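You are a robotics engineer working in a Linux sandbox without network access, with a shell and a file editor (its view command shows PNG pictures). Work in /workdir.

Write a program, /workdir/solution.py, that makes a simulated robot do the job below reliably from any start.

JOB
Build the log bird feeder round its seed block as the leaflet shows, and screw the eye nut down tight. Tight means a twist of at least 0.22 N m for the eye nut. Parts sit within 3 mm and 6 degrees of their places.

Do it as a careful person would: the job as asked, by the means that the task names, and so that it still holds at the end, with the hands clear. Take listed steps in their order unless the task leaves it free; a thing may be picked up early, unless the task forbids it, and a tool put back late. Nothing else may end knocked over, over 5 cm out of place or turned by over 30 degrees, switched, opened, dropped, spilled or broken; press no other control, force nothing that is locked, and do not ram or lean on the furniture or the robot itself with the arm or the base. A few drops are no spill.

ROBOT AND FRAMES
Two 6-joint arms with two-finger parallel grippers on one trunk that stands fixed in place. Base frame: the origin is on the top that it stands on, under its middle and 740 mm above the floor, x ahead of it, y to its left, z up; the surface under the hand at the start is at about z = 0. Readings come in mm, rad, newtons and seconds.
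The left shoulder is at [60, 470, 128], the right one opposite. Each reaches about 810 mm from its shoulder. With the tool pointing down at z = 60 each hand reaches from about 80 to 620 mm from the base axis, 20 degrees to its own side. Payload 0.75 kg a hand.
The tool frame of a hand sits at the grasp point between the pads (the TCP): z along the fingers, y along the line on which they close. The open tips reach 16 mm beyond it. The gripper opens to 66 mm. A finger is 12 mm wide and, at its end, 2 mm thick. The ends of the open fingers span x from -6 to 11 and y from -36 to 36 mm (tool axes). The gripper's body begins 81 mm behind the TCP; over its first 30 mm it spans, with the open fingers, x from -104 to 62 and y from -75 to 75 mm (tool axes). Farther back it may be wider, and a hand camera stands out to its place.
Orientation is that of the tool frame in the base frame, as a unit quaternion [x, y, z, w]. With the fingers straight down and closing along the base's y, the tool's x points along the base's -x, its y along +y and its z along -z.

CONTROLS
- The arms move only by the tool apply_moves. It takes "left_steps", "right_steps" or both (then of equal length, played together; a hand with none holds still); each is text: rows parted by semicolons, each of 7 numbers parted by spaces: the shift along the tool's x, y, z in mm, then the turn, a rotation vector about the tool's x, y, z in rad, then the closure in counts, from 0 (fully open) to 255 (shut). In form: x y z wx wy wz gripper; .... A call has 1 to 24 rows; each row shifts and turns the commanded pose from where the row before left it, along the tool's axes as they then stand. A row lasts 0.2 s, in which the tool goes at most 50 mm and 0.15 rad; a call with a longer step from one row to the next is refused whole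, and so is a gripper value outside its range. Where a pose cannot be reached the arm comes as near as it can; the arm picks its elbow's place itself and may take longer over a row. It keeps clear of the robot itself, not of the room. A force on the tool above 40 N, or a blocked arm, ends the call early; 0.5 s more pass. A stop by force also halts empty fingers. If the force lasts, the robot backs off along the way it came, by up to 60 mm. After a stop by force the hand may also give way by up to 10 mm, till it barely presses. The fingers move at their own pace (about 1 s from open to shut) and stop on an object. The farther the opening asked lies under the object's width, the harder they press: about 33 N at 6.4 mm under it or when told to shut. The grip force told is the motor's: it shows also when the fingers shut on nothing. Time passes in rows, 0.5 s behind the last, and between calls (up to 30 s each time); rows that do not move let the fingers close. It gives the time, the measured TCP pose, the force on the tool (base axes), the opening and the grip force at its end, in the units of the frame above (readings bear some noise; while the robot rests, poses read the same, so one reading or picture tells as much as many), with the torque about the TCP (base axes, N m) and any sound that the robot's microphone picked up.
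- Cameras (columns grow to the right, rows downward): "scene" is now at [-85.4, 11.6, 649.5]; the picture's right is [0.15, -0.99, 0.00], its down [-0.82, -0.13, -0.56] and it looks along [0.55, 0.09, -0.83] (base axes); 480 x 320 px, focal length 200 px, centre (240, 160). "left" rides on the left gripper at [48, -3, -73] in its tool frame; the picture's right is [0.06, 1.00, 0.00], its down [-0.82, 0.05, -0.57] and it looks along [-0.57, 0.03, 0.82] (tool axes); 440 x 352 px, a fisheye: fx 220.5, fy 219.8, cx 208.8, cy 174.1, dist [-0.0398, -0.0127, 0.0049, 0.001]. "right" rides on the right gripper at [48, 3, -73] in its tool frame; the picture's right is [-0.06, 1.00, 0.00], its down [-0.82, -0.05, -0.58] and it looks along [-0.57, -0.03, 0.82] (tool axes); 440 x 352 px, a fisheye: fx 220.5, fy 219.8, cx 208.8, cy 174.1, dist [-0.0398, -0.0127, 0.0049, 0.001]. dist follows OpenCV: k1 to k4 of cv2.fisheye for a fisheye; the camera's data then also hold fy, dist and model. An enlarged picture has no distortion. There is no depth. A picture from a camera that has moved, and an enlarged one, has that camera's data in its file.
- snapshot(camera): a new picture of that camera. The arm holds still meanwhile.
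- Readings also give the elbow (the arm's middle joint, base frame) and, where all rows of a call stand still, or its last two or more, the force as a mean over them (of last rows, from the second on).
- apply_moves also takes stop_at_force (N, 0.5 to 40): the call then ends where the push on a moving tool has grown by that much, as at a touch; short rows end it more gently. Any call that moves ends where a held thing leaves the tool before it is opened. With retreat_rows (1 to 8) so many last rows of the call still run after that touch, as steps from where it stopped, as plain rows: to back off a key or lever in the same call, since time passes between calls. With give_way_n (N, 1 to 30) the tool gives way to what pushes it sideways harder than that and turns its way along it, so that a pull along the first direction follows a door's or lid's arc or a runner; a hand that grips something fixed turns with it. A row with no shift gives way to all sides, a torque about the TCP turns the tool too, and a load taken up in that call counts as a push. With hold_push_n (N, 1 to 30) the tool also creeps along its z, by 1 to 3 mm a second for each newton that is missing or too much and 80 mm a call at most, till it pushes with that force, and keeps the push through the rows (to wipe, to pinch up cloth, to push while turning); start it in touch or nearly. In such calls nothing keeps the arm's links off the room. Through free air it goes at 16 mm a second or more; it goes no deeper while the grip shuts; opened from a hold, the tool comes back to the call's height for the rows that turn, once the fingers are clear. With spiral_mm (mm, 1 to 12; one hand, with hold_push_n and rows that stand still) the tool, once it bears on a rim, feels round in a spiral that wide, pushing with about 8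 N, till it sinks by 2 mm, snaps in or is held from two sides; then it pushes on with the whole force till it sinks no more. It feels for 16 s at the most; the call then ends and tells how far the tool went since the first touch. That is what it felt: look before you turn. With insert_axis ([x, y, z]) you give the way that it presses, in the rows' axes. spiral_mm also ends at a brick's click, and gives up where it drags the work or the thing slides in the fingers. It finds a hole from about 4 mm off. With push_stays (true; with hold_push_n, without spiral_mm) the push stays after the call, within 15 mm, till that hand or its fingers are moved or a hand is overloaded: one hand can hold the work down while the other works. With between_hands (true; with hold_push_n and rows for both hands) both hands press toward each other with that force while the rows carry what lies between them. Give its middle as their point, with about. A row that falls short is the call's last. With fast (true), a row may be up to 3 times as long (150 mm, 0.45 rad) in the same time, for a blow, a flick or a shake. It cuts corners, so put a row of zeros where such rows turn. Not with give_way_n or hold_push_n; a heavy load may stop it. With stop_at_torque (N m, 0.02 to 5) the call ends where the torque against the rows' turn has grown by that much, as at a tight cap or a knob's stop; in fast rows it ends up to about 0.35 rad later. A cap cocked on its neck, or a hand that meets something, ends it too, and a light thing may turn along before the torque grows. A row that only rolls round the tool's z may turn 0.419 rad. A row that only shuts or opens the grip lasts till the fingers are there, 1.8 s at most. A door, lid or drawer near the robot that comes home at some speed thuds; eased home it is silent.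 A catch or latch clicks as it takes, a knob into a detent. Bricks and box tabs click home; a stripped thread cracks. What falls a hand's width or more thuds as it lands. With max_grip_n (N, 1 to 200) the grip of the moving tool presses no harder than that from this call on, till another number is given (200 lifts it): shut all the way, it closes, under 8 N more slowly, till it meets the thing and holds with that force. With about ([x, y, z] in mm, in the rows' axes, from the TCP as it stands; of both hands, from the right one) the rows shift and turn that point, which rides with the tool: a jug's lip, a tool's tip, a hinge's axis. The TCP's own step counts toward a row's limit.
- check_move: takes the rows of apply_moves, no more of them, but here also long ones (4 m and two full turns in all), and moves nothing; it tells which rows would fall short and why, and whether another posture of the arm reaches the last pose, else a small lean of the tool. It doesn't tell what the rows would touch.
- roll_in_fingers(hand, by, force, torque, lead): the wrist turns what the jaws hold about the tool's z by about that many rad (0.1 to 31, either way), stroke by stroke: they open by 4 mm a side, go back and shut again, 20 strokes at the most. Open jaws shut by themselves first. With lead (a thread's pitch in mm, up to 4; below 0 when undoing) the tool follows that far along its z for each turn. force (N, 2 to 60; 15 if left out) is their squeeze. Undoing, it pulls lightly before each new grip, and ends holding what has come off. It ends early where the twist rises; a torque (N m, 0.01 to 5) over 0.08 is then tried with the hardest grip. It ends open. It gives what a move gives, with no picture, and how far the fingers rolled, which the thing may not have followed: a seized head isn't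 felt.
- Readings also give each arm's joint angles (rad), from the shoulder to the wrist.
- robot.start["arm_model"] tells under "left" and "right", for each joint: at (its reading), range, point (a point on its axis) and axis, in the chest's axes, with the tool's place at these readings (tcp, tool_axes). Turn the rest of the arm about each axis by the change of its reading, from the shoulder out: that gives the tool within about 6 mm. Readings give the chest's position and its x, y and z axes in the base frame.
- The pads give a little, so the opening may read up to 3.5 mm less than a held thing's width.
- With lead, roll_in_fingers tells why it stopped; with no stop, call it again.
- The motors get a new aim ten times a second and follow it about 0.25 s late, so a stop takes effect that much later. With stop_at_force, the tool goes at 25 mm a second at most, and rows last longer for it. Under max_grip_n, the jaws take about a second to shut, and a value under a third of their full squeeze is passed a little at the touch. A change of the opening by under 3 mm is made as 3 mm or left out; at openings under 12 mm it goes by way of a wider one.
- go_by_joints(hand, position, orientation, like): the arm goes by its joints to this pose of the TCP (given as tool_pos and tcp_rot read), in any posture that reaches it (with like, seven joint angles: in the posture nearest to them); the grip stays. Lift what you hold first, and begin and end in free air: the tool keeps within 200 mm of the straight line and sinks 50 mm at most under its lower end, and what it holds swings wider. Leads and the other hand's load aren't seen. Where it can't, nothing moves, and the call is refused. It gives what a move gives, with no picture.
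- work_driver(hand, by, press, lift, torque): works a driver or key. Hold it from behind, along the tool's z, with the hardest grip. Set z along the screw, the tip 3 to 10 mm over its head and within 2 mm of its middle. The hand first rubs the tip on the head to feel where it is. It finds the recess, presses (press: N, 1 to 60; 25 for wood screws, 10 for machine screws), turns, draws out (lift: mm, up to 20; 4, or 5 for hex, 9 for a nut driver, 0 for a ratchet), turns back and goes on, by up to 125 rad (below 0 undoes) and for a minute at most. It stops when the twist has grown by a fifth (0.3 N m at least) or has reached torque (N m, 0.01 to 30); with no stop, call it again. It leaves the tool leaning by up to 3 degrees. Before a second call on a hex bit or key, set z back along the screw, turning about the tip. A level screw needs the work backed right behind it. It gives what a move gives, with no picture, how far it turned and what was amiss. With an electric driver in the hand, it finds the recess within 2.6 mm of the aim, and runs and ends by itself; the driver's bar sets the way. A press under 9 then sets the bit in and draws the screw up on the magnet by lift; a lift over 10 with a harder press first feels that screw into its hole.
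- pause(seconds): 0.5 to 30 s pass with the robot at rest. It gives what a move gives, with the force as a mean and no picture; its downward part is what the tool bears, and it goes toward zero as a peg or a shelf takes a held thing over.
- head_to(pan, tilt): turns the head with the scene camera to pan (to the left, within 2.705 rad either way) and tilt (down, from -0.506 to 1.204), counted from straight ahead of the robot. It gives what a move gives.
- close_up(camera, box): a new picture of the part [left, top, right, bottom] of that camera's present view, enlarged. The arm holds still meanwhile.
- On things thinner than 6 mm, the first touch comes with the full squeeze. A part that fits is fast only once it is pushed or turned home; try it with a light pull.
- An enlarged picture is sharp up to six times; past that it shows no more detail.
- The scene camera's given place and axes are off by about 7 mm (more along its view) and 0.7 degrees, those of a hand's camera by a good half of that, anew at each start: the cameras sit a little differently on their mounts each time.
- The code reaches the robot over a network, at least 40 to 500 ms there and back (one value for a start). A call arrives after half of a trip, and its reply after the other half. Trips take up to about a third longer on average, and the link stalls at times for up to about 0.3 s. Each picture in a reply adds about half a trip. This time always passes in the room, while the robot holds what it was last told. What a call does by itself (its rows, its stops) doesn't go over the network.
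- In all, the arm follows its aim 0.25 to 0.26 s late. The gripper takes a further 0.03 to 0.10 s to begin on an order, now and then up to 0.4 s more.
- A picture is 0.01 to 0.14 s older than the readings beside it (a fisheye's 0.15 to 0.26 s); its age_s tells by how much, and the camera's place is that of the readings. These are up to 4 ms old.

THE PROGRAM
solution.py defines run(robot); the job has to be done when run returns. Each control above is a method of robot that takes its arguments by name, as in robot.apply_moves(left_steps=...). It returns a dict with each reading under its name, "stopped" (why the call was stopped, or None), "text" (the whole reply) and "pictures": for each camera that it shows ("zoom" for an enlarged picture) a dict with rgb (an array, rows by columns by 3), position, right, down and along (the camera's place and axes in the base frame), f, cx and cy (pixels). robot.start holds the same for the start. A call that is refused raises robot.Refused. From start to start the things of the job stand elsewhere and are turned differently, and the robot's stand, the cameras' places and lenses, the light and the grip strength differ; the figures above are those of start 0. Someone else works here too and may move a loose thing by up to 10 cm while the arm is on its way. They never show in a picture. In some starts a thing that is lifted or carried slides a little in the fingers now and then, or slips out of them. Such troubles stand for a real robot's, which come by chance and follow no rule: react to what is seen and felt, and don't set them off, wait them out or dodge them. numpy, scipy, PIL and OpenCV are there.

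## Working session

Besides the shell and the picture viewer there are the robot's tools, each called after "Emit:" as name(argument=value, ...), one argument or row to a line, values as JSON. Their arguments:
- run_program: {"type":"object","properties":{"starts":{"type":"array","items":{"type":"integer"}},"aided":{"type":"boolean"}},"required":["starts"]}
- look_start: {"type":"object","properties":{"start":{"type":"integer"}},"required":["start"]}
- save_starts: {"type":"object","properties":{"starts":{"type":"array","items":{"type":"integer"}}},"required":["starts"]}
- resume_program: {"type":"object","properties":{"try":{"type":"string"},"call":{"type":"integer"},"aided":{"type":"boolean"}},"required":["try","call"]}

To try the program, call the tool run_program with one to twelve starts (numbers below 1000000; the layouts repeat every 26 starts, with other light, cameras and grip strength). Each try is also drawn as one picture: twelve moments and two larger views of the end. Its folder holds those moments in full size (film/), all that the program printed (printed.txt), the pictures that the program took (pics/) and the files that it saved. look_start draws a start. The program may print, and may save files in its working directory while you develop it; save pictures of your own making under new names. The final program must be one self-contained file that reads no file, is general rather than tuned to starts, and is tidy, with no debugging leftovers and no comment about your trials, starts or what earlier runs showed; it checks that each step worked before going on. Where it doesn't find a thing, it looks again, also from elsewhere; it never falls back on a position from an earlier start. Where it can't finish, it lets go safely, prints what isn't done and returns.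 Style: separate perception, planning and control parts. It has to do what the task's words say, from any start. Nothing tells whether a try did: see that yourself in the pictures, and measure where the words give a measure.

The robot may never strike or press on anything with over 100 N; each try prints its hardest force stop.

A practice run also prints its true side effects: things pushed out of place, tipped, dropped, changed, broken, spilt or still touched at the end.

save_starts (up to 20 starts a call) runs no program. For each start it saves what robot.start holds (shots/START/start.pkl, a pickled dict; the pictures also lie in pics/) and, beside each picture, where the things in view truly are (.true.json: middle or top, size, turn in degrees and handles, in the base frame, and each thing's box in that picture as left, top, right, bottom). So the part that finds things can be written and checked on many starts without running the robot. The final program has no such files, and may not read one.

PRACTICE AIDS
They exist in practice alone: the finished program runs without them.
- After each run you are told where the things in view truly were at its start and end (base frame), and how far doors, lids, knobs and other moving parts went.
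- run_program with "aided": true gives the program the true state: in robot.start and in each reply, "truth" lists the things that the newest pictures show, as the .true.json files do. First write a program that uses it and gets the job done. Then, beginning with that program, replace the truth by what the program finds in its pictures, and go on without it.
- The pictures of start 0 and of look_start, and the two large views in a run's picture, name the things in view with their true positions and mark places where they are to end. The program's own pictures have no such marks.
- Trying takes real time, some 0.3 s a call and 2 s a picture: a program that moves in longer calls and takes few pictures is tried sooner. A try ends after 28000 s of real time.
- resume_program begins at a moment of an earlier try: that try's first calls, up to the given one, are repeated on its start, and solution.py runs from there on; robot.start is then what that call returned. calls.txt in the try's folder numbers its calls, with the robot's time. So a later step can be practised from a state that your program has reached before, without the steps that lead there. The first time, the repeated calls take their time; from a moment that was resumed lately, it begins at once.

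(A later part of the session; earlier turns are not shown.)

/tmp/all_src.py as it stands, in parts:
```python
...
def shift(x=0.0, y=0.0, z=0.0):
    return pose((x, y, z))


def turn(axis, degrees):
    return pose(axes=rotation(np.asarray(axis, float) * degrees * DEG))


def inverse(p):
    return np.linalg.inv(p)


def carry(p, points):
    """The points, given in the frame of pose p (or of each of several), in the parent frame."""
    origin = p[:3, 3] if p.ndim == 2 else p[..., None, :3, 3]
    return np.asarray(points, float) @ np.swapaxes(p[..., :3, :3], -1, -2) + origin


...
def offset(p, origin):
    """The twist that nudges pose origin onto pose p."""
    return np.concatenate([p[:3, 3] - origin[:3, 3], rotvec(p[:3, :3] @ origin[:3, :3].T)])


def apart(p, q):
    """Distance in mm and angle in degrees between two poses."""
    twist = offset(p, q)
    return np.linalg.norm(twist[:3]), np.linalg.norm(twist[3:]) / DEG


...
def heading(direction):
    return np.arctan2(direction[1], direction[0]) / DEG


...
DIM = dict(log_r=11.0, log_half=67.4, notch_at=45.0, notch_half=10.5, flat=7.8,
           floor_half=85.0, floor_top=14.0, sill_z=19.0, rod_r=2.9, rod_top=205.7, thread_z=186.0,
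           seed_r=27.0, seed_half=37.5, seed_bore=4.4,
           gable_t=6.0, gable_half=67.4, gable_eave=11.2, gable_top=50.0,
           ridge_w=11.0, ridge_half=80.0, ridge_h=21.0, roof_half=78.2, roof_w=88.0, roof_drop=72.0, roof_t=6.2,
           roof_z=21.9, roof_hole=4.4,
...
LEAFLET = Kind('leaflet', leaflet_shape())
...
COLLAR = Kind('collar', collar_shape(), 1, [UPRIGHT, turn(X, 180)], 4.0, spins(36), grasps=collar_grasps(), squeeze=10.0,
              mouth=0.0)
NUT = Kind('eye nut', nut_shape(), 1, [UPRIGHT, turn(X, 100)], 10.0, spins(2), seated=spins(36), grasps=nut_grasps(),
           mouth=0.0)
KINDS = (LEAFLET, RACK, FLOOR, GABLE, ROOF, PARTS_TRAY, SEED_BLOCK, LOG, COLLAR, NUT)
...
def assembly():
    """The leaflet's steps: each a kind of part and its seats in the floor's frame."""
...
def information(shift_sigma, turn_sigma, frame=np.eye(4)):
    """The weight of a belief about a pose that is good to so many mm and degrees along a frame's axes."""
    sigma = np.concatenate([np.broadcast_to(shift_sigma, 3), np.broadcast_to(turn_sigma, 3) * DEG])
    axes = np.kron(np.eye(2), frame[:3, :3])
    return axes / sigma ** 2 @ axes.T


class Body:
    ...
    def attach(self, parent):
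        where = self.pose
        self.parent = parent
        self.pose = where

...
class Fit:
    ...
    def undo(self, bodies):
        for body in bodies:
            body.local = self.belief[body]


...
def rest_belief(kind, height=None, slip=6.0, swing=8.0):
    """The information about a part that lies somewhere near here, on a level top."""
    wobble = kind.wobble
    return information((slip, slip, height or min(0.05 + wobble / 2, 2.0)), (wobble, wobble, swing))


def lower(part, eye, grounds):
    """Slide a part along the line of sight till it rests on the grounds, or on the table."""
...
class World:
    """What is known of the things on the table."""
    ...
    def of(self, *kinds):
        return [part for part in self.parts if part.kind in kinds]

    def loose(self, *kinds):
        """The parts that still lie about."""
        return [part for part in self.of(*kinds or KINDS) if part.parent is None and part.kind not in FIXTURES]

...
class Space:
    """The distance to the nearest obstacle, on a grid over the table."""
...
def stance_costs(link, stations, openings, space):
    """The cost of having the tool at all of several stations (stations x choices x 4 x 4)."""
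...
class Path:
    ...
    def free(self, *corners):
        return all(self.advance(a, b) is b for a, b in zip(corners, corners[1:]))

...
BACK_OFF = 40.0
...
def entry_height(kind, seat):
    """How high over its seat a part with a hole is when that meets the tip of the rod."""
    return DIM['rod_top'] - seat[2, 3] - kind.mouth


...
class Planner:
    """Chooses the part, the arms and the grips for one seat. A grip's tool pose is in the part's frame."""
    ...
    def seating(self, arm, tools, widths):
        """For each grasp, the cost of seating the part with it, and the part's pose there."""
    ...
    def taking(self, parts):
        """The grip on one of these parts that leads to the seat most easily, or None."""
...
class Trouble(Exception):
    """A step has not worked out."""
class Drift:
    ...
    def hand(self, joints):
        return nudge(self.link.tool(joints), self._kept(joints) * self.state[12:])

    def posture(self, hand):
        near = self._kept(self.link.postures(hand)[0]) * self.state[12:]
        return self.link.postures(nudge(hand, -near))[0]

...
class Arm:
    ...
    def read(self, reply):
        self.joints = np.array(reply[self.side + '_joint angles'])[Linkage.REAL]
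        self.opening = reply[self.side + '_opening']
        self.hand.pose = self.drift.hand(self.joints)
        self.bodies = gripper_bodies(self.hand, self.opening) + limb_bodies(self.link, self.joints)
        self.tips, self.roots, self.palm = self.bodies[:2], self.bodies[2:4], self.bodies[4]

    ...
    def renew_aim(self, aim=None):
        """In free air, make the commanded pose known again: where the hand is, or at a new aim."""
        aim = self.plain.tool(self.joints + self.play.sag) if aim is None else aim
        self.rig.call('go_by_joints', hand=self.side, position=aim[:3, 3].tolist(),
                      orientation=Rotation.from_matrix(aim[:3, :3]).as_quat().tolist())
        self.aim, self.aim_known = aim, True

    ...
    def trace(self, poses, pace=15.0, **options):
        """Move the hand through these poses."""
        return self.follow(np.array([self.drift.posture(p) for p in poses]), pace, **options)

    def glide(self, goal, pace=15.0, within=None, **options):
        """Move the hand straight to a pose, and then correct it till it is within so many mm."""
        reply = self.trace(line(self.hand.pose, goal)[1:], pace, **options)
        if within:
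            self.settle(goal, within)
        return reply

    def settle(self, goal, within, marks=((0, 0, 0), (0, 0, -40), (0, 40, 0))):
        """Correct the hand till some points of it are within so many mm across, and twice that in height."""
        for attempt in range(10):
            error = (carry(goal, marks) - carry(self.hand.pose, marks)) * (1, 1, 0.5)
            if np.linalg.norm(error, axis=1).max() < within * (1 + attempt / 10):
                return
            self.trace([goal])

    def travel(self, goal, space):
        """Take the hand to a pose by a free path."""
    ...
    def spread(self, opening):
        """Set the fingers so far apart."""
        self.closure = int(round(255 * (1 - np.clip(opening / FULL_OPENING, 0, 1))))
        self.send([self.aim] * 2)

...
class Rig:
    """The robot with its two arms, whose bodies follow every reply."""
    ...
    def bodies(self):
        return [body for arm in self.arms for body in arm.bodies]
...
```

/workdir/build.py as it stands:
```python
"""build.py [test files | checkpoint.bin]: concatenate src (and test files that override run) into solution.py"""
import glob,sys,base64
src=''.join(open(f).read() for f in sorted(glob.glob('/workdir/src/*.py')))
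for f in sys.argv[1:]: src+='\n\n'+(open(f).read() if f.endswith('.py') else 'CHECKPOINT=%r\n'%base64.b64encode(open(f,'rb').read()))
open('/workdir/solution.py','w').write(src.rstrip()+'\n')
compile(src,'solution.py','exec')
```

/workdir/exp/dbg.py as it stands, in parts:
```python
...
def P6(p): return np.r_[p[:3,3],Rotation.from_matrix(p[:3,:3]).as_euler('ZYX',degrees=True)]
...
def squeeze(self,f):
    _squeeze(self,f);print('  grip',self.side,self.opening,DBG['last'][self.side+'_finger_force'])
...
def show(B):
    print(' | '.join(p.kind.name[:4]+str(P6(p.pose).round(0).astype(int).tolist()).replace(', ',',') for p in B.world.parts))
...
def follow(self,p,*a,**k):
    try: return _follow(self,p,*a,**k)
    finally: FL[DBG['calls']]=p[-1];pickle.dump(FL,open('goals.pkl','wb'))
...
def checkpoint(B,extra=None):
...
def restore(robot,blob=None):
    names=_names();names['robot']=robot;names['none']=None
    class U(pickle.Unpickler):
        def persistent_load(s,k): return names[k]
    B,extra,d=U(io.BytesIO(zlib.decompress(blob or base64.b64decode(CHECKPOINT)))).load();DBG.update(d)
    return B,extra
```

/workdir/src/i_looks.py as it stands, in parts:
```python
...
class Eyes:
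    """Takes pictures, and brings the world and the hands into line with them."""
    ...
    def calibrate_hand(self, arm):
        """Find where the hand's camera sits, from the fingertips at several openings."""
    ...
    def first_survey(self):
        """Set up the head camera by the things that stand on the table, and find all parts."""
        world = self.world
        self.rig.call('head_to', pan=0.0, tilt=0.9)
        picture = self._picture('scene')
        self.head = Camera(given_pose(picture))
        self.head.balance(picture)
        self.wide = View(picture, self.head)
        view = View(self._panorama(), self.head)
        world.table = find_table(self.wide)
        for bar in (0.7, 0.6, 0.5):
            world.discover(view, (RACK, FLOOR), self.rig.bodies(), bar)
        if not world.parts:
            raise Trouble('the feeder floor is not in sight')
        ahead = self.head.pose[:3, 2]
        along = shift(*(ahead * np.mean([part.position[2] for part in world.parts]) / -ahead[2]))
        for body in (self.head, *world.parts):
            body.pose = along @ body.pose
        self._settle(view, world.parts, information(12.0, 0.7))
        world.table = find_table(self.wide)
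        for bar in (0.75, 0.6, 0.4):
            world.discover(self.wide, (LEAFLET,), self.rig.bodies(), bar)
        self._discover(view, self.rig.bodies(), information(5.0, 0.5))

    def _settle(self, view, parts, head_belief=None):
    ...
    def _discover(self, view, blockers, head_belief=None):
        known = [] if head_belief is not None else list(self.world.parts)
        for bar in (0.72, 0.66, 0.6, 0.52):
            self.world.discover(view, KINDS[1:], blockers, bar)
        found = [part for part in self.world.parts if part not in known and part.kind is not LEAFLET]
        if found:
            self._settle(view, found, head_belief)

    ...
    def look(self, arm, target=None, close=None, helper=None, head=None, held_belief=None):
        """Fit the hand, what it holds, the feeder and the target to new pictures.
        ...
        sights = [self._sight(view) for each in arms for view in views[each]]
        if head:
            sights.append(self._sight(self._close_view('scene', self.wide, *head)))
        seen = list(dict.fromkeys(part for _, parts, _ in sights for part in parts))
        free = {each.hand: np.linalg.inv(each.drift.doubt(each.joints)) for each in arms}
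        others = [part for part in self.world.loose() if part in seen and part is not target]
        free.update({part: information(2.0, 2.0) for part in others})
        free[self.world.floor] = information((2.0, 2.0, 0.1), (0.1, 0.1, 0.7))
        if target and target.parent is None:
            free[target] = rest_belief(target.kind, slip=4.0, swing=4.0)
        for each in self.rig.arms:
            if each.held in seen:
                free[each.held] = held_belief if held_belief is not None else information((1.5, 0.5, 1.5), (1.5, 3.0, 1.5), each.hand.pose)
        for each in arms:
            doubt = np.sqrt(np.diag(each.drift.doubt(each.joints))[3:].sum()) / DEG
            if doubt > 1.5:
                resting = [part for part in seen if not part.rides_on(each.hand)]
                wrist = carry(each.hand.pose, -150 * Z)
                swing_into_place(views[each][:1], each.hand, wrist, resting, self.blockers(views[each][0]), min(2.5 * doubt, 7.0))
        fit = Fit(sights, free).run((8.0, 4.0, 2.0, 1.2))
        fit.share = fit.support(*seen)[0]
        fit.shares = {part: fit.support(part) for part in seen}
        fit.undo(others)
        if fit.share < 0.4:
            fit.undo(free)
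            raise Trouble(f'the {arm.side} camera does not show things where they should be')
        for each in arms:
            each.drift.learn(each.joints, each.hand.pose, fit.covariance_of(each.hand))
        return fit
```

```bash
cd /workdir && cat > src/j_job.py <<'E'
# ======================================================================================
# The job
# ======================================================================================

def tool_at(position, lean=0.0, toward=0.0):
    """A tool pose that points down, leaning by so many degrees toward a heading."""
    return shift(*position) @ turn(Z, toward) @ turn(Y, 180 - lean)


class Builder:
    def __init__(self, robot):
        self.rig, self.world = Rig(robot), World()
        self.eyes = Eyes(self.rig, self.world)

    def obstacles(self):
        """The parts that no hand holds."""
        return [part for part in self.world.parts if not any(part is arm.held for arm in self.rig.arms)]

    def space(self, arm):
        other = self.rig.other(arm)
        return Space(self.obstacles() + other.bodies + [other.held] * bool(other.held))

    @staticmethod
    def rest_pose(arm):
        return tool_at((300, np.sign(arm.link.shoulder[1]) * 480, 290))

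    def begin(self):
        """Raise both hands out of the head camera's view, set up the cameras and find the parts."""
        for arm in self.rig.arms:
            arm.follow((arm.joints - 0.22 * np.eye(6)[1])[None], free=False)
            arm.renew_aim(self.rest_pose(arm))
            self.eyes.calibrate_hand(arm)
        self.eyes.first_survey()
        for arm in self.rig.arms:
            side = np.sign(arm.link.shoulder[1])
            arm.travel(tool_at((400, side * 300, 230), -10, -side * 30), self.space(arm))
            self.eyes.look(arm)

    def park(self, arm):
        if apart(arm.hand.pose, self.rest_pose(arm))[0] > 40:
            arm.travel(self.rest_pose(arm), self.space(arm))

    def approach(self, arm, station, **sights):
        """Go to a station near things; where the hand's place there is in doubt, look from farther back first."""
        for back in (130.0, 70.0):
            doubt = arm.drift.doubt(arm.drift.posture(station))
            if np.sqrt(np.trace(doubt[:3, :3])) > back / 14:
                stops = [station @ shift(z=-back), shift(z=back / 2) @ station @ shift(z=-back / 2), shift(z=back) @ station]
                costs = stance_costs(arm.link, np.array([stops]), arm.opening, self.space(arm))
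                if np.isfinite(costs.min()):
                    arm.travel(stops[np.argmin(costs)], self.space(arm))
                    self.eyes.look(arm, **sights)
        arm.travel(station, self.space(arm))

    def close_on(self, grip, helper=None):
        """Bring the fingers round a part, guided by the hand's camera, and close them."""
        arm, part, tool = grip.arm, grip.part, grip.tool
        arm.spread(grip.width + (10 if helper else 12))
        self.approach(arm, part.pose @ tool @ shift(z=-BACK_OFF), helper=helper)
        for _ in range(3):
            close = (part.position, 45.0) if part.kind in (COLLAR, NUT) else None
            fit = self.eyes.look(arm, part, close=close, helper=helper)
            if fit.shares.get(part, (0, 0))[0] < 0.45:
                raise Trouble(f'the {part.kind.name} is not where it was')
            station = part.pose @ tool @ shift(z=-BACK_OFF)
            distance, angle = apart(station, arm.hand.pose)
            if distance < 4 and angle < 3:
                break
            arm.glide(station)
        arm.glide(part.pose @ tool @ shift(z=-14), within=2.0)
        arm.glide(part.pose @ tool, within=1.3)
        arm.squeeze(part.kind.squeeze)
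        if abs(arm.opening + 1.5 - grip.width) > 4:
            raise Trouble(f'the fingers have not closed on the {part.kind.name}')
        part.attach(arm.hand)
        arm.held, arm.width = part, grip.width

    def take(self, grip):
        self.park(self.rig.other(grip.arm))
        self.close_on(grip)
        grip.arm.glide(shift(z=25) @ grip.arm.hand.pose)

    def hand_over(self, giver, place, grip):
        """Hold the part at this place in the air, and have the other hand take it."""
        giver.travel(place @ inverse(giver.held.local), self.space(giver))
        self.eyes.look(giver)
        self.close_on(grip._replace(part=giver.held), giver)
        giver.spread(giver.width + 10)
        giver.held = None
        giver.glide(giver.hand.pose @ shift(z=-BACK_OFF))
        self.park(giver)

    def hover(self, arm, seat, height):
        return shift(z=height) @ self.world.floor.pose @ seat @ inverse(arm.held.local)

    def misfit(self, arm, seat, marks):
        """How far the marks of the held part are from their places."""
        return carry(arm.held.pose, marks) - carry(self.world.floor.pose @ seat, marks)

    def align(self, arm, seat, height, marks, within, **sights):
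        """Look and correct, till the marks of the held part are within so many mm of straight above their places."""
        for _ in range(5):
            self.eyes.look(arm, **sights)
            error = self.misfit(arm, seat, marks)
            print('    align', np.round(error, 1).tolist())
            if np.linalg.norm(error[:, :2], axis=1).max() < within and np.abs(error[:, 2] - height).max() < 2.0:
                return
            arm.settle(self.hover(arm, seat, height), 0.7 * within, carry(arm.held.local, marks))

    def release(self, arm, seat):
        part = arm.held
        arm.spread(arm.width + 7)
        part.parent, part.local, arm.held = self.world.floor, seat, None
        arm.glide(arm.hand.pose @ shift(z=-BACK_OFF))
        fit = self.eyes.look(arm, part)
        print('    seated', np.round(fit.shares.get(part, 0), 2), offset(part.local, seat) * [1, 1, 1, 57, 57, 57])
        part.local = seat

    def lay(self, arm, seat):
        """Lay the held log or gable into the notches."""
        self.approach(arm, self.hover(arm, seat, 25))
        self.eyes.look(arm)
        arm.glide(self.hover(arm, seat, 8))
        self.align(arm, seat, 8, [(-45, 0, 0), (45, 0, 0)], 1.2)
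        arm.glide(self.hover(arm, seat, 0), pace=3.0, free=False)
        self.release(arm, seat)

    def enter(self, arm, seat, depth):
        """Set the held part's hole on the tip of the rod, and lower it by about so much."""
        kind = arm.held.kind
        top, mouth = entry_height(kind, seat), [kind.mouth * Z]
        rod = carry(self.world.floor.pose, DIM['rod_top'] * Z)
        small = kind in (COLLAR, NUT)
        self.approach(arm, self.hover(arm, seat, top + 15))
        self.eyes.look(arm, head=(rod - 90 * Z, 150))
        sights = dict(head=(rod - 20 * Z, 110), close=(rod, 40.0) if small else None)
        for _ in range(6):
            arm.glide(self.hover(arm, seat, top + 3))
            self.align(arm, seat, top + 3, mouth, 0.7, **sights)
            arm.glide(self.hover(arm, seat, top - depth - 3), pace=3.0, free=False)
            self.eyes.look(arm, **sights)
            error = self.misfit(arm, seat, mouth)[0]
            print('    enter', error - top * Z)
            if error[2] < top - depth / 2 and np.linalg.norm(error[:2]) < 2.2:
                return
        raise Trouble(f'the {kind.name} does not go over the rod')

    def thread(self, arm, seat):
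        """Lower the held part down the rod onto its seat."""
        self.enter(arm, seat, 6.0)
        top = entry_height(arm.held.kind, seat)
        for height in np.linspace(top, 12, int(top / 50) + 1)[1:]:
            arm.glide(self.hover(arm, seat, height), pace=10.0, free=False)
            self.eyes.look(arm)
        arm.glide(self.hover(arm, seat, 0), pace=4.0, free=False)
        self.release(arm, seat)

    def start_nut(self, arm, seat):
        """Set the nut on the rod and give it its first turn."""
        nut = arm.held
        self.enter(arm, seat, 2.0)
        arm.trace([self.hover(arm, seat @ turn(Z, -angle), -5) for angle in range(0, 76, 3)], free=False)
        arm.spread(arm.width + 12)
        angle = heading((inverse(self.world.floor.pose) @ nut.pose)[:3, 0])
        nut.parent, nut.local, arm.held = self.world.floor, shift(z=DIM['rod_top'] - 2) @ turn(Z, angle), None
        arm.glide(arm.hand.pose @ shift(z=-BACK_OFF))

    def bring(self, kind, seats):
        """Take a part of this kind to one of the seats, the harder one first."""
        floor = self.world.floor
        planner = max((Planner(self.rig.arms, self.obstacles(), kind, floor.pose @ seat) for seat in seats), key=lambda p: p.hardness)
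        seat = inverse(floor.pose) @ planner.seat
        grip = planner.taking(self.world.loose(kind))
        if grip is None:
            raise Trouble(f'there is no way to take a {kind.name} to its seat')
        print(kind.name, 'cost %.1f' % grip.cost, grip.arm.side, P6(grip.part.pose), P6(grip.part.pose @ grip.tool))
        self.take(grip)
        arm = grip.arm
        planner = Planner(self.rig.arms, self.obstacles(), kind, floor.pose @ seat)
        cost, place = planner.seating(arm, grip.tool[None], [grip.width])
        if cost[0] > planner.HAND_OVER + planner.hardness:
            meeting = planner.meeting(arm, inverse(arm.held.local)[None], np.array([arm.width]), np.zeros(1))
            if meeting and meeting[2].cost < cost[0]:
                grip = meeting[2]
                print('  hand-over', P6(meeting[1]))
                self.hand_over(arm, *meeting[1:])
                arm = grip.arm
                cost, place = planner.seating(arm, grip.tool[None], [grip.width])
        if not np.isfinite(cost[0]):
            raise Trouble(f'the {kind.name} cannot be seated as it is held')
        index = int(np.argmin([apart(each, seat)[0] for each in seats]))
        seat = inverse(planner.seat) @ place[0]
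        seat = seats[index] @ seat
        (self.start_nut if kind is NUT else self.lay if kind.mouth is None else self.thread)(arm, seat)
        return index
E
python3 - <<'E'
p='/workdir/src/i_looks.py';s=open(p).read()
s=s.replace('''        if target and target.parent is None:
            free[target] = rest_belief(target.kind, slip=4.0, swing=4.0)
''','''        if target:
            free[target] = information(2.0, 3.0) if target.parent else rest_belief(target.kind, slip=4.0, swing=4.0)
        if head:
            free[self.head] = information(2.5, 0.2)
''')
s=s.replace("        fit.undo(others)\n","        fit.undo(others + [self.head] * bool(head))\n")
s=s.replace('''        self._discover(view, self.rig.bodies(), information(5.0, 0.5))
''','''        for leaflet in world.of(LEAFLET):
            lower(leaflet, self.head.position, [])
        self._discover(view, self.rig.bodies(), information(5.0, 0.5))
''')
open(p,'w').write(s)
E
cat > exp/e8.py <<'E'
def run(robot):
    if 'CHECKPOINT' in globals(): B,todo=restore(robot);todo=[(KINDS[k],s) for k,s in todo]
    else: B=Builder(robot);todo=None
    try:
        if todo is None: B.begin();show(B);todo=assembly()
        while todo:
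            kind,seats=todo[0]
            checkpoint(B,[(KINDS.index(k),s) for k,s in todo])
            seats.pop(B.bring(kind,seats))
            if not seats: todo.pop(0)
        checkpoint(B,[])
    except Exception: traceback.print_exc(file=__import__('sys').stdout)
    for a in B.rig.arms: print(a.side,a.play.state.T.ravel()*1000,a.drift.state[:12]*np.r_[[1000]*6,1,1,1,1000,1000,1000])
E
python3 build.py exp/dbg.py exp/e8.py
```

```text
(no output)
```

Emit:
run_program(
  starts=[1,21,12,9],
)

```text
start 1: the program ran to its end; ended at 720 s after 367 calls; force stops 0; side effects: none; picture: runs/021_start1/film.png
truly, at the start (base frame, mm): feeder floor middle [447.0, 13.0, 103.0], turned 99.0 degrees; notched log middle [598.0, -336.0, 26.0], turned 90.0 degrees; notched log middle [598.0, -184.0, 26.0], turned 90.0 degrees; notched log middle [554.0, -336.0, 26.0], turned 90.0 degrees; notched log middle [554.0, -184.0, 26.0], turned 90.0 degrees; notched log middle [510.0, -336.0, 26.0], turned 90.0 degrees; notched log middle [510.0, -184.0, 26.0], turned 90.0 degrees; notched log middle [466.0, -336.0, 26.0], turned 90.0 degrees; notched log middle [466.0, -184.0, 26.0], turned 90.0 degrees; notched log middle [422.0, -336.0, 26.0], turned 90.0 degrees; notched log middle [422.0, -184.0, 26.0], turned 90.0 degrees; seed block middle [591.0, 172.0, 49.0], turned 91.0 degrees; gable middle [458.0, 150.0, 46.0], turned -179.0 degrees; gable middle [458.0, 194.0, 46.0], turned -179.0 degrees; feeder roof middle [455.0, 366.0, 47.0], turned -176.0 degrees; copper collar middle [590.0, 262.0, 16.0], turned 91.0 degrees
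truly, at the end (base frame, mm): feeder floor middle [448.0, 12.0, 103.0], turned 99.0 degrees; notched log middle [403.0, 5.0, 83.0], turned 99.0 degrees; notched log middle [441.0, 56.0, 99.0], turned 9.0 degrees; notched log middle [492.0, 19.0, 83.0], turned 99.0 degrees; notched log middle [455.0, -32.0, 99.0], turned 9.0 degrees; notched log middle [455.0, -33.0, 67.0], turned -171.0 degrees; notched log middle [441.0, 56.0, 67.0], turned 9.0 degrees; notched log middle [455.0, -33.0, 35.0], turned -171.0 degrees; notched log middle [404.0, 5.0, 51.0], turned 99.0 degrees; notched log middle [441.0, 57.0, 35.0], turned -171.0 degrees; notched log middle [492.0, 19.0, 51.0], turned 99.0 degrees; seed block middle [447.0, 12.0, 53.0], turned 26.0 degrees; gable middle [403.0, 5.0, 134.0], turned 99.0 degrees; feeder roof middle [450.0, 12.0, 151.0], turned -81.0 degrees; copper collar middle [590.0, 262.0, 16.0], turned 91.0 degrees; eye nut middle [589.0, 342.0, 33.0], turned 91.0 degrees
. ]
  grip left 11.2 15.7
  L76 c326 l share 0.69 0.83 hand [-0.5 -1.6 -0.  -0.   0.3 -0. ] held [ 0.9  1.2 -0.1 -0.   0.3 -0. ] floor [ 1.6 -2.2  0.2]
  L77 c328 l share 0.70 0.89 hand [ 0.5 -0.2  0.3 -0.   0.1  0.1] held [ 0.   0.1  0.  -0.2  0.  -0.1] floor [ 0.1 -0.4  0. ]
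    align [[1.8, 1.8, 10.2], [2.3, 1.9, 10.3]]
  L78 c331 l share 0.71 0.89 hand [-0.1 -0.3 -0.4  0.   0.  -0. ] held [ 0. -0. -0. -0.  0. -0.] floor [0.5 0.1 0.1]
    align [[-1.0, -0.2, 8.1], [-1.4, -0.2, 7.8]]
  L79 c333 l share 0.71 0.88 hand [-0.   0.2 -0.1  0.1 -0.  -0. ] held [ 0.  0.  0. -0.  0.  0.] floor [ 0.1 -0.2  0.1]
    align [[0.2, -0.1, 7.7], [0.2, -0.1, 7.8]]
  L80 c337 l share 0.71 0.86 hand [ 0.3 -0.5  0.7 -0.  -0.1 -0. ] floor [-0.9 -0.1  0.1]
    seated [  0.9 757.7] [ 0.5  0.2  0.3 -0.4  0.3 -0.2]
CP 337 t 666 real 807
roof cost 1.3 left [450.6 383.1  82.5  94.1   1.5  -1.8] [ 450.1  392.9   75.4  -88.5  -55.5 -176.8]
  L81 c340 l share 0.88 0.93 hand [ 0.3  0.5  0.5 -0.4  0.1 -0.1] floor [ 0.2  1.7 -0.1]
  L82 c342 l share 0.87 0.92 hand [-0.3  0.  -0.   0.   0.1 -0. ] floor [ 0.1  0.8 -0.1]
  grip left 21.5 32.8
  L83 c352 l share 0.76 0.80 hand [-0.6 -0.8  0.6  0.2 -0.1  0. ] held [ 0.5 -0.5  0.5 -0.2 -0.1 -0. ] floor [ 0.3 -1.  -0.1]
  L84 c355 l share 0.77 0.82 hand [ 0.3  0.2  0.6 -0.  -0.1  0. ] held [ 0.1 -0.1 -0.1  0.  -0.  -0.1] floor [ 0.4 -0.5  0.5]
    align [[-1.9, -0.4, 44.0]]
  L85 c360 l share 0.77 0.81 hand [ 0.  -0.2  0.2 -0.1  0.   0. ] held [-0.  -0.   0.1 -0.   0.  -0. ] floor [0.2 0.1 0.1]
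    align [[-0.0, -0.1, 43.6]]
  L86 c363 l share 0.76 0.82 hand [-0.2 -0.  -0.2  0.   0.1 -0. ] held [-0.   0.  -0.1  0.   0.   0. ] floor [0.2 0.2 0.1]
    enter [ 0.7 -0.  -8.7]
  L87 c367 l share 0.78 0.78 hand [ 0.1 -0.2  0.6 -0.1 -0.1 -0. ] floor [-1.1 -0.5 -0.2]
    seated [  0.8 840.7] [ 0.4 -0.5  2.1  0.5  0.3 -0.1]
CP 367 t 719 real 890
Traceback (most recent call last):
  File "solution.py", line 2137, in run
    seats.pop(B.bring(kind,seats))
              ~~~~~~~^^^^^^^^^^^^
  File "solution.py", line 2027, in bring
    raise Trouble(f'there is no way to take a {kind.name} to its seat')
<run_path>.Trouble: there is no way to take a collar to its seat
left [  0.9 -20.6 -19.7  -6.2   1.7  -2.1   3.5  14.1   5.7   3.6   3.3   4.9] [-4.8  0.9  9.4 -7.5  0.6 15.3 -3.1 12.2 -0.1 -1.7 -4.5 -0.2]
right [ -6.1   2.8 -10.    1.    2.3  -2.9   3.2  16.    7.7   2.9   2.5   3.1] [  1.8   5.   -3.4  -0.8 -20.9   5.1  -5.7  13.5  -0.    3.1  -2.6   0.4]

start 21: the program ran to its end; ended at 64 s after 37 calls; force stops 0; side effects: none; picture: runs/021_start21/film.png
truly, at the start (base frame, mm): feeder floor middle [441.0, 14.0, 103.0], turned 2.0 degrees; notched log middle [598.0, -336.0, 26.0], turned 90.0 degrees; notched log middle [598.0, -184.0, 26.0], turned 90.0 degrees; notched log middle [554.0, -336.0, 26.0], turned 90.0 degrees; notched log middle [554.0, -184.0, 26.0], turned 90.0 degrees; notched log middle [510.0, -336.0, 26.0], turned 90.0 degrees; notched log middle [510.0, -184.0, 26.0], turned 90.0 degrees; notched log middle [466.0, -336.0, 26.0], turned 90.0 degrees; notched log middle [466.0, -184.0, 26.0], turned 90.0 degrees; notched log middle [422.0, -336.0, 26.0], turned 90.0 degrees; notched log middle [422.0, -184.0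, 26.0], turned 90.0 degrees; seed block middle [598.0, 180.0, 49.0], turned 90.0 degrees; gable middle [465.0, 160.0, 46.0], turned -180.0 degrees; gable middle [465.0, 204.0, 46.0], turned -180.0 degrees; feeder roof middle [463.0, 367.0, 48.0], turned -77.0 degrees; eye nut middle [598.0, 350.0, 33.0], turned 90.0 degrees
truly, at the end (base frame, mm): feeder floor middle [441.0, 14.0, 103.0], turned 2.0 degrees; notched log middle [598.0, -336.0, 26.0], turned 90.0 degrees; notched log middle [598.0, -184.0, 26.0], turned 90.0 degrees; notched log middle [554.0, -336.0, 26.0], turned 90.0 degrees; notched log middle [554.0, -184.0, 26.0], turned 90.0 degrees; notched log middle [510.0, -336.0, 26.0], turned 90.0 degrees; notched log middle [510.0, -184.0, 26.0], turned 90.0 degrees; notched log middle [466.0, -336.0, 26.0], turned 90.0 degrees; notched log middle [466.0, -184.0, 26.0], turned 90.0 degrees; notched log middle [422.0, -336.0, 26.0], turned 90.0 degrees; notched log middle [422.0, -184.0, 26.0], turned 90.0 degrees; seed block middle [598.0, 180.0, 49.0], turned 90.0 degrees; gable middle [465.0, 160.0, 46.0], turned -180.0 degrees; gable middle [465.0, 204.0, 46.0], turned -180.0 degrees; feeder roof middle [463.0, 367.0, 48.0], turned -77.0 degrees; copper collar middle [615.0, 291.0, 16.0], turned -136.0 degrees
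  L1 c28 l share 0.81  hand [-10.3  -1.4   0.3  -2.    1.9  -4.7] floor [-0.5 -0.5  0. ]
  L2 c30 r share 0.87  hand [-2.  -7.5  3.3 -4.2 -1.5 -1.6] floor [-0.   0.1 -0. ]
log [503,-265,0,-180,0,0] | floo[431,9,0,-177,0,0] | leaf[288,-39,0,4,0,0] | gabl[455,156,26,0,0,0] | gabl[455,200,26,0,0,0] | roof[455,366,81,13,0,0] | seed[602,180,38,105,0,84] | log[416,-343,25,90,0,-1] | log[415,-190,25,-90,-1,0] | log[503,-189,26,-90,0,1] | log[592,-188,26,-90,-1,0] | log[594,-341,25,-90,-1,1] | log[505,-342,25,-90,0,0] | log[459,-189,26,-90,0,0] | log[547,-189,26,-90,0,1] | log[461,-342,25,-90,0,2] | log[549,-342,25,-90,-1,1] | coll[605,288,11,122,0,0] | eye [587,347,11,90,-1,-1] | tray[499,287,0,0,0,0]
CP 30 t 47 real 80
seed block cost 4.8 left [601.6 180.5  37.8 105.5   0.1  84. ] [572.9 172.6  40.4  15.5 -24.  179.9]
  L3 c35 l share 0.70  hand [ 3.6  2.2 -0.4  1.4 -0.3 -0.1] floor [-0.2  0.3 -0.1]
  L4 c37 l share 0.58 0.15 hand [-0.5  0.7  0.4 -0.  -0.1  0. ] floor [-0.7 -0.4 -0. ]
Traceback (most recent call last):
  File "solution.py", line 2137, in run
    seats.pop(B.bring(kind,seats))
              ~~~~~~~^^^^^^^^^^^^
  File "solution.py", line 2029, in bring
    self.take(grip)
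    ~~~~~~~~~^^^^^^
  File "solution.py", line 1932, in take
    self.close_on(grip)
    ~~~~~~~~~~~~~^^^^^^
  File "solution.py", line 1916, in close_on
    raise Trouble(f'the {part.kind.name} is not where it was')
<run_path>.Trouble: the seed block is not where it was
left [ -0.7 -21.7  -4.5   0.7  -2.6   1.2   2.6  12.2   7.3   2.3   2.6   3.4] [  0.9  -2.9  14.6  23.1   8.1 -80.7  -3.4   0.2   0.7  -1.3  -6.1  -0.1]
right [-0.8 -8.2 -5.  -3.9 -1.7  1.5  1.3  8.8  6.2  2.4  2.5  3. ] [  2.9  -5.7   4.2 -58.   11.8  29.6  -2.6   2.    1.3 -10.   -6.2   0.5]

start 12: the program ran to its end; ended at 816 s after 465 calls; force stops 0; side effects: none; picture: runs/021_start12/film.png
truly, at the start (base frame, mm): feeder floor middle [469.0, 0.0, 103.0], turned 91.0 degrees; notched log middle [598.0, -336.0, 26.0], turned 90.0 degrees; notched log middle [598.0, -184.0, 26.0], turned 90.0 degrees; notched log middle [554.0, -336.0, 26.0], turned 90.0 degrees; notched log middle [554.0, -184.0, 26.0], turned 90.0 degrees; notched log middle [510.0, -336.0, 26.0], turned 90.0 degrees; notched log middle [510.0, -184.0, 26.0], turned 90.0 degrees; notched log middle [466.0, -336.0, 26.0], turned 90.0 degrees; notched log middle [466.0, -184.0, 26.0], turned 90.0 degrees; notched log middle [422.0, -336.0, 26.0], turned 90.0 degrees; notched log middle [422.0, -184.0, 26.0], turned 90.0 degrees; seed block middle [586.0, 162.0, 49.0], turned 81.0 degrees; gable middle [452.0, 162.0, 46.0], turned 171.0 degrees; gable middle [458.0, 205.0, 46.0], turned 171.0 degrees; feeder roof middle [483.0, 341.0, 48.0], turned 81.0 degrees; copper collar middle [599.0, 251.0, 16.0], turned 81.0 degrees
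truly, at the end (base frame, mm): feeder floor middle [473.0, -1.0, 103.0], turned 91.0 degrees; notched log middle [472.0, 44.0, 99.0], turned -179.0 degrees; notched log middle [473.0, -46.0, 99.0], turned 1.0 degrees; notched log middle [428.0, -2.0, 83.0], turned 90.0 degrees; notched log middle [473.0, 44.0, 67.0], turned 1.0 degrees; notched log middle [428.0, -2.0, 51.0], turned 91.0 degrees; notched log middle [518.0, 0.0, 51.0], turned 90.0 degrees; notched log middle [472.0, 44.0, 35.0], turned 1.0 degrees; notched log middle [473.0, -46.0, 35.0], turned -179.0 degrees; notched log middle [473.0, -45.0, 67.0], turned 1.0 degrees; seed block middle [472.0, -1.0, 53.0], turned 33.0 degrees; gable middle [428.0, -2.0, 134.0], turned 91.0 degrees; feeder roof middle [474.0, -1.0, 151.0], turned 91.0 degrees; copper collar middle [600.0, 250.0, 16.0], turned 88.0 degrees; eye nut middle [602.0, 362.0, 18.0], turned 43.0 degrees; feeder roof board middle [515.0, 283.0, 13.0], turned 81.0 degrees
 0.   0.1] held [-0. -0.  0.  0. -0.  0.] floor [ 0.5 -0.2  0. ]
    align [[-1.3, 0.1, 44.3]]
  L91 c441 l share 0.76 0.92 hand [-0.1  0.1  0.2  0.  -0.   0. ] held [ 0.  0. -0. -0. -0.  0.] floor [ 1.3 -0.4  0. ]
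    enter [-2.  -0.3 -8.7]
  L92 c445 l share 0.80 0.90 hand [ 0.1 -0.1 -0.3  0.1  0.  -0. ] floor [-2.7  0.1 -0.4]
    seated [  0.9 913.4] [-0.1  0.1  4.9  0.2 -0.1  0.1]
CP 445 t 783 real 1082
collar cost 5.1 left [ 619.3  247.9   10.7 -137.3   -0.2   -0.4] [612.  255.9  25.6 -47.1 -39.6 179.7]
  L93 c451 l share 0.87 0.83 hand [-0.2  0.3 -0.3  0.   0.  -0.2] floor [ 1.2  0.7 -0. ]
  L94 c454 l share 0.88 0.81 hand [ 0.5  0.1  0.5 -0.1 -0.1  0. ] floor [ 0.7  0.4 -0. ]
  L95 c457 l share 0.87 0.83 hand [ 0.1  0.2 -0.1  0.  -0.   0. ] floor [ 0.3 -0.3 -0.1]
  grip left 22.6 7.9
  !! 465 apply_moves stopped in row 4 (left hand): the held thing left the tool; the commanded pose is now the measured one | left joints allow a turn about the tool's z of: [5.061, -0.873] / stopped in row 4 (left hand): the held thing left the tool; the commanded pose is now the measured one
Traceback (most recent call last):
  File "solution.py", line 2137, in run
    seats.pop(B.bring(kind,seats))
              ~~~~~~~^^^^^^^^^^^^
  File "solution.py", line 2029, in bring
    self.take(grip)
    ~~~~~~~~~^^^^^^
  File "solution.py", line 1933, in take
    grip.arm.glide(shift(z=25) @ grip.arm.hand.pose)
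    ~~~~~~~~~~~~~~^^^^^^^^^^^^^^^^^^^^^^^^^^^^^^^^^^
  File "solution.py", line 1649, in glide
    reply = self.trace(line(self.hand.pose, goal)[1:], pace, **options)
  File "solution.py", line 1645, in trace
    return self.follow(np.array([self.drift.posture(p) for p in poses]), pace, **options)
           ~~~~~~~~~~~^^^^^^^^^^^^^^^^^^^^^^^^^^^^^^^^^^^^^^^^^^^^^^^^^^^^^^^^^^^^^^^^^^^
  File "solution.py", line 2100, in follow
    try: return _follow(self,p,*a,**k)
                ~~~~~~~^^^^^^^^^^^^^^^
  File "solution.py", line 1635, in follow
    raise Trouble(f"the {self.side} arm was stopped: {reply['stopped']}")
<run_path>.Trouble: the left arm was stopped: stopped in row 4 (left hand): the held thing left the tool; the commanded pose is now the measured one
left [ -2.6 -29.3   4.1   7.4  -2.5  -5.7   4.5  14.4   7.    3.6   2.8   1.3] [ -0.2   7.8  -7.3  21.2  28.  -67.   24.3   2.5  -4.   -5.7  -7.3  -0.7]
right [  7.2   0.7 -13.6  -3.7   5.1   4.4   1.7  14.6   6.7   3.7   2.4   3.5] [-13.4  -4.2  -1.3  16.7  11.8  32.6  16.    0.7  -1.    1.8   2.6  -1.8]

start 9: the program ran to its end; ended at 841 s after 409 calls; force stops 0; side effects: none; picture: runs/021_start9/film.png
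truly, at the start (base frame, mm): feeder floor middle [419.0, -54.0, 103.0], turned 91.0 degrees; notched log middle [548.0, -386.0, 26.0], turned 90.0 degrees; notched log middle [548.0, -234.0, 26.0], turned 90.0 degrees; notched log middle [504.0, -386.0, 26.0], turned 90.0 degrees; notched log middle [504.0, -234.0, 26.0], turned 90.0 degrees; notched log middle [460.0, -386.0, 26.0], turned 90.0 degrees; notched log middle [460.0, -234.0, 26.0], turned 90.0 degrees; notched log middle [416.0, -386.0, 26.0], turned 90.0 degrees; notched log middle [416.0, -234.0, 26.0], turned 90.0 degrees; notched log middle [372.0, -386.0, 26.0], turned 90.0 degrees; notched log middle [372.0, -234.0, 26.0], turned 90.0 degrees; seed block middle [534.0, 132.0, 49.0], turned 88.0 degrees; gable middle [400.0, 117.0, 46.0], turned 178.0 degrees; gable middle [402.0, 161.0, 46.0], turned 178.0 degrees; feeder roof middle [406.0, 333.0, 47.0], turned -76.0 degrees; bird feeder leaflet middle [187.0, -13.0, 133.0], turned 94.0 degrees
truly, at the end (base frame, mm): feeder floor middle [419.0, -54.0, 103.0], turned 91.0 degrees; notched log middle [421.0, -99.0, 35.0], turned 1.0 degrees; notched log middle [421.0, -99.0, 99.0], turned 1.0 degrees; notched log middle [374.0, -54.0, 83.0], turned -89.0 degrees; notched log middle [420.0, -98.0, 67.0], turned 1.0 degrees; notched log middle [419.0, -7.0, 67.0], turned -179.0 degrees; notched log middle [420.0, -9.0, 99.0], turned 1.0 degrees; notched log middle [375.0, -54.0, 51.0], turned 91.0 degrees; notched log middle [418.0, -8.0, 35.0], turned 1.0 degrees; seed block middle [419.0, -52.0, 53.0], turned 103.0 degrees; gable middle [375.0, -55.0, 134.0], turned 91.0 degrees; feeder roof middle [421.0, -54.0, 151.0], turned 91.0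 degrees; copper collar middle [579.0, 348.0, 16.0], turned 122.0 degrees; eye nut middle [574.0, 284.0, 17.0], turned 37.0 degrees; feeder roof board middle [450.0, 245.0, 13.0], turned 88.0 degrees; lamp battery middle [220.0, -770.0, 141.0], turned 94.0 degrees
[ 1.7 -0.4  0.3]
    align [[-1.2, 0.8, 42.2]]
  L92 c388 r share 0.78 0.92 hand [ 0.2  0.3  0.7  0.  -0.1  0. ] held [ 0.2  0.  -0.  -0.  -0.1  0. ] floor [-0.2 -0.   0. ]
    align [[0.2, 0.6, 46.4]]
  L93 c391 r share 0.78 0.93 hand [-0.  -0.3  0.3  0.  -0.  -0.1] held [-0.1  0.  -0.  -0.   0.1  0. ] floor [ 0.1  0.3 -0. ]
    enter [-1.7  1.1 -5.6]
  L94 c395 r share 0.73 0.92 hand [-0.1  0.1  0.1  0.   0.   0. ] floor [-0.9 -0.5 -0. ]
    seated [  0.9 903.7] [ 0.3  0.6  2.4 -0.2  0.4 -0.1]
CP 395 t 808 real 1005
collar cost 7.6 left [ 594.6  342.8   10.6 -128.6   -0.9   -0.3] [583.9 342.7  25.6   1.9 -39.2 179.4]
  L95 c402 l share 0.61 0.65 hand [ 0.8 -0.6  0.7 -0.  -0.1 -0.1] floor [0. 0. 0.]
  L96 c405 l share 0.62 0.70 hand [ 0.5  0.   0.3  0.  -0.1  0. ] floor [0. 0. 0.]
  grip left 22.1 7.9
  !! 409 apply_moves stopped in row 4 (left hand): the held thing left the tool; the commanded pose is now the measured one | left joints allow a turn about the tool's z of: [1.047, -5.061] / stopped in row 4 (left hand): the held thing left the tool; the commanded pose is now the measured one
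Traceback (most recent call last):
  File "solution.py", line 2137, in run
    seats.pop(B.bring(kind,seats))
              ~~~~~~~^^^^^^^^^^^^
  File "solution.py", line 2029, in bring
    self.take(grip)
    ~~~~~~~~~^^^^^^
  File "solution.py", line 1933, in take
    grip.arm.glide(shift(z=25) @ grip.arm.hand.pose)
    ~~~~~~~~~~~~~~^^^^^^^^^^^^^^^^^^^^^^^^^^^^^^^^^^
  File "solution.py", line 1649, in glide
    reply = self.trace(line(self.hand.pose, goal)[1:], pace, **options)
  File "solution.py", line 1645, in trace
    return self.follow(np.array([self.drift.posture(p) for p in poses]), pace, **options)
           ~~~~~~~~~~~^^^^^^^^^^^^^^^^^^^^^^^^^^^^^^^^^^^^^^^^^^^^^^^^^^^^^^^^^^^^^^^^^^^
  File "solution.py", line 2100, in follow
    try: return _follow(self,p,*a,**k)
                ~~~~~~~^^^^^^^^^^^^^^^
  File "solution.py", line 1635, in follow
    raise Trouble(f"the {self.side} arm was stopped: {reply['stopped']}")
<run_path>.Trouble: the left arm was stopped: stopped in row 4 (left hand): the held thing left the tool; the commanded pose is now the measured one
left [  2.9 -18.4  -1.5 -15.2  -1.4  17.3   3.4  12.6   6.9   2.3   3.1   2.5] [-10.   -6.   -3.9  46.2  -4.3  39.2  21.6   0.3  -3.1  -4.6   5.7   1. ]
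right [ 3.5  4.1 -7.5 -3.6 -1.3  7.2  1.2 14.7  7.   2.6  2.9  3.4] [-14.2   6.2   6.3  27.3  10.7   4.4  21.7  -4.2   0.7   0.3  -9.7  -2.3]
```

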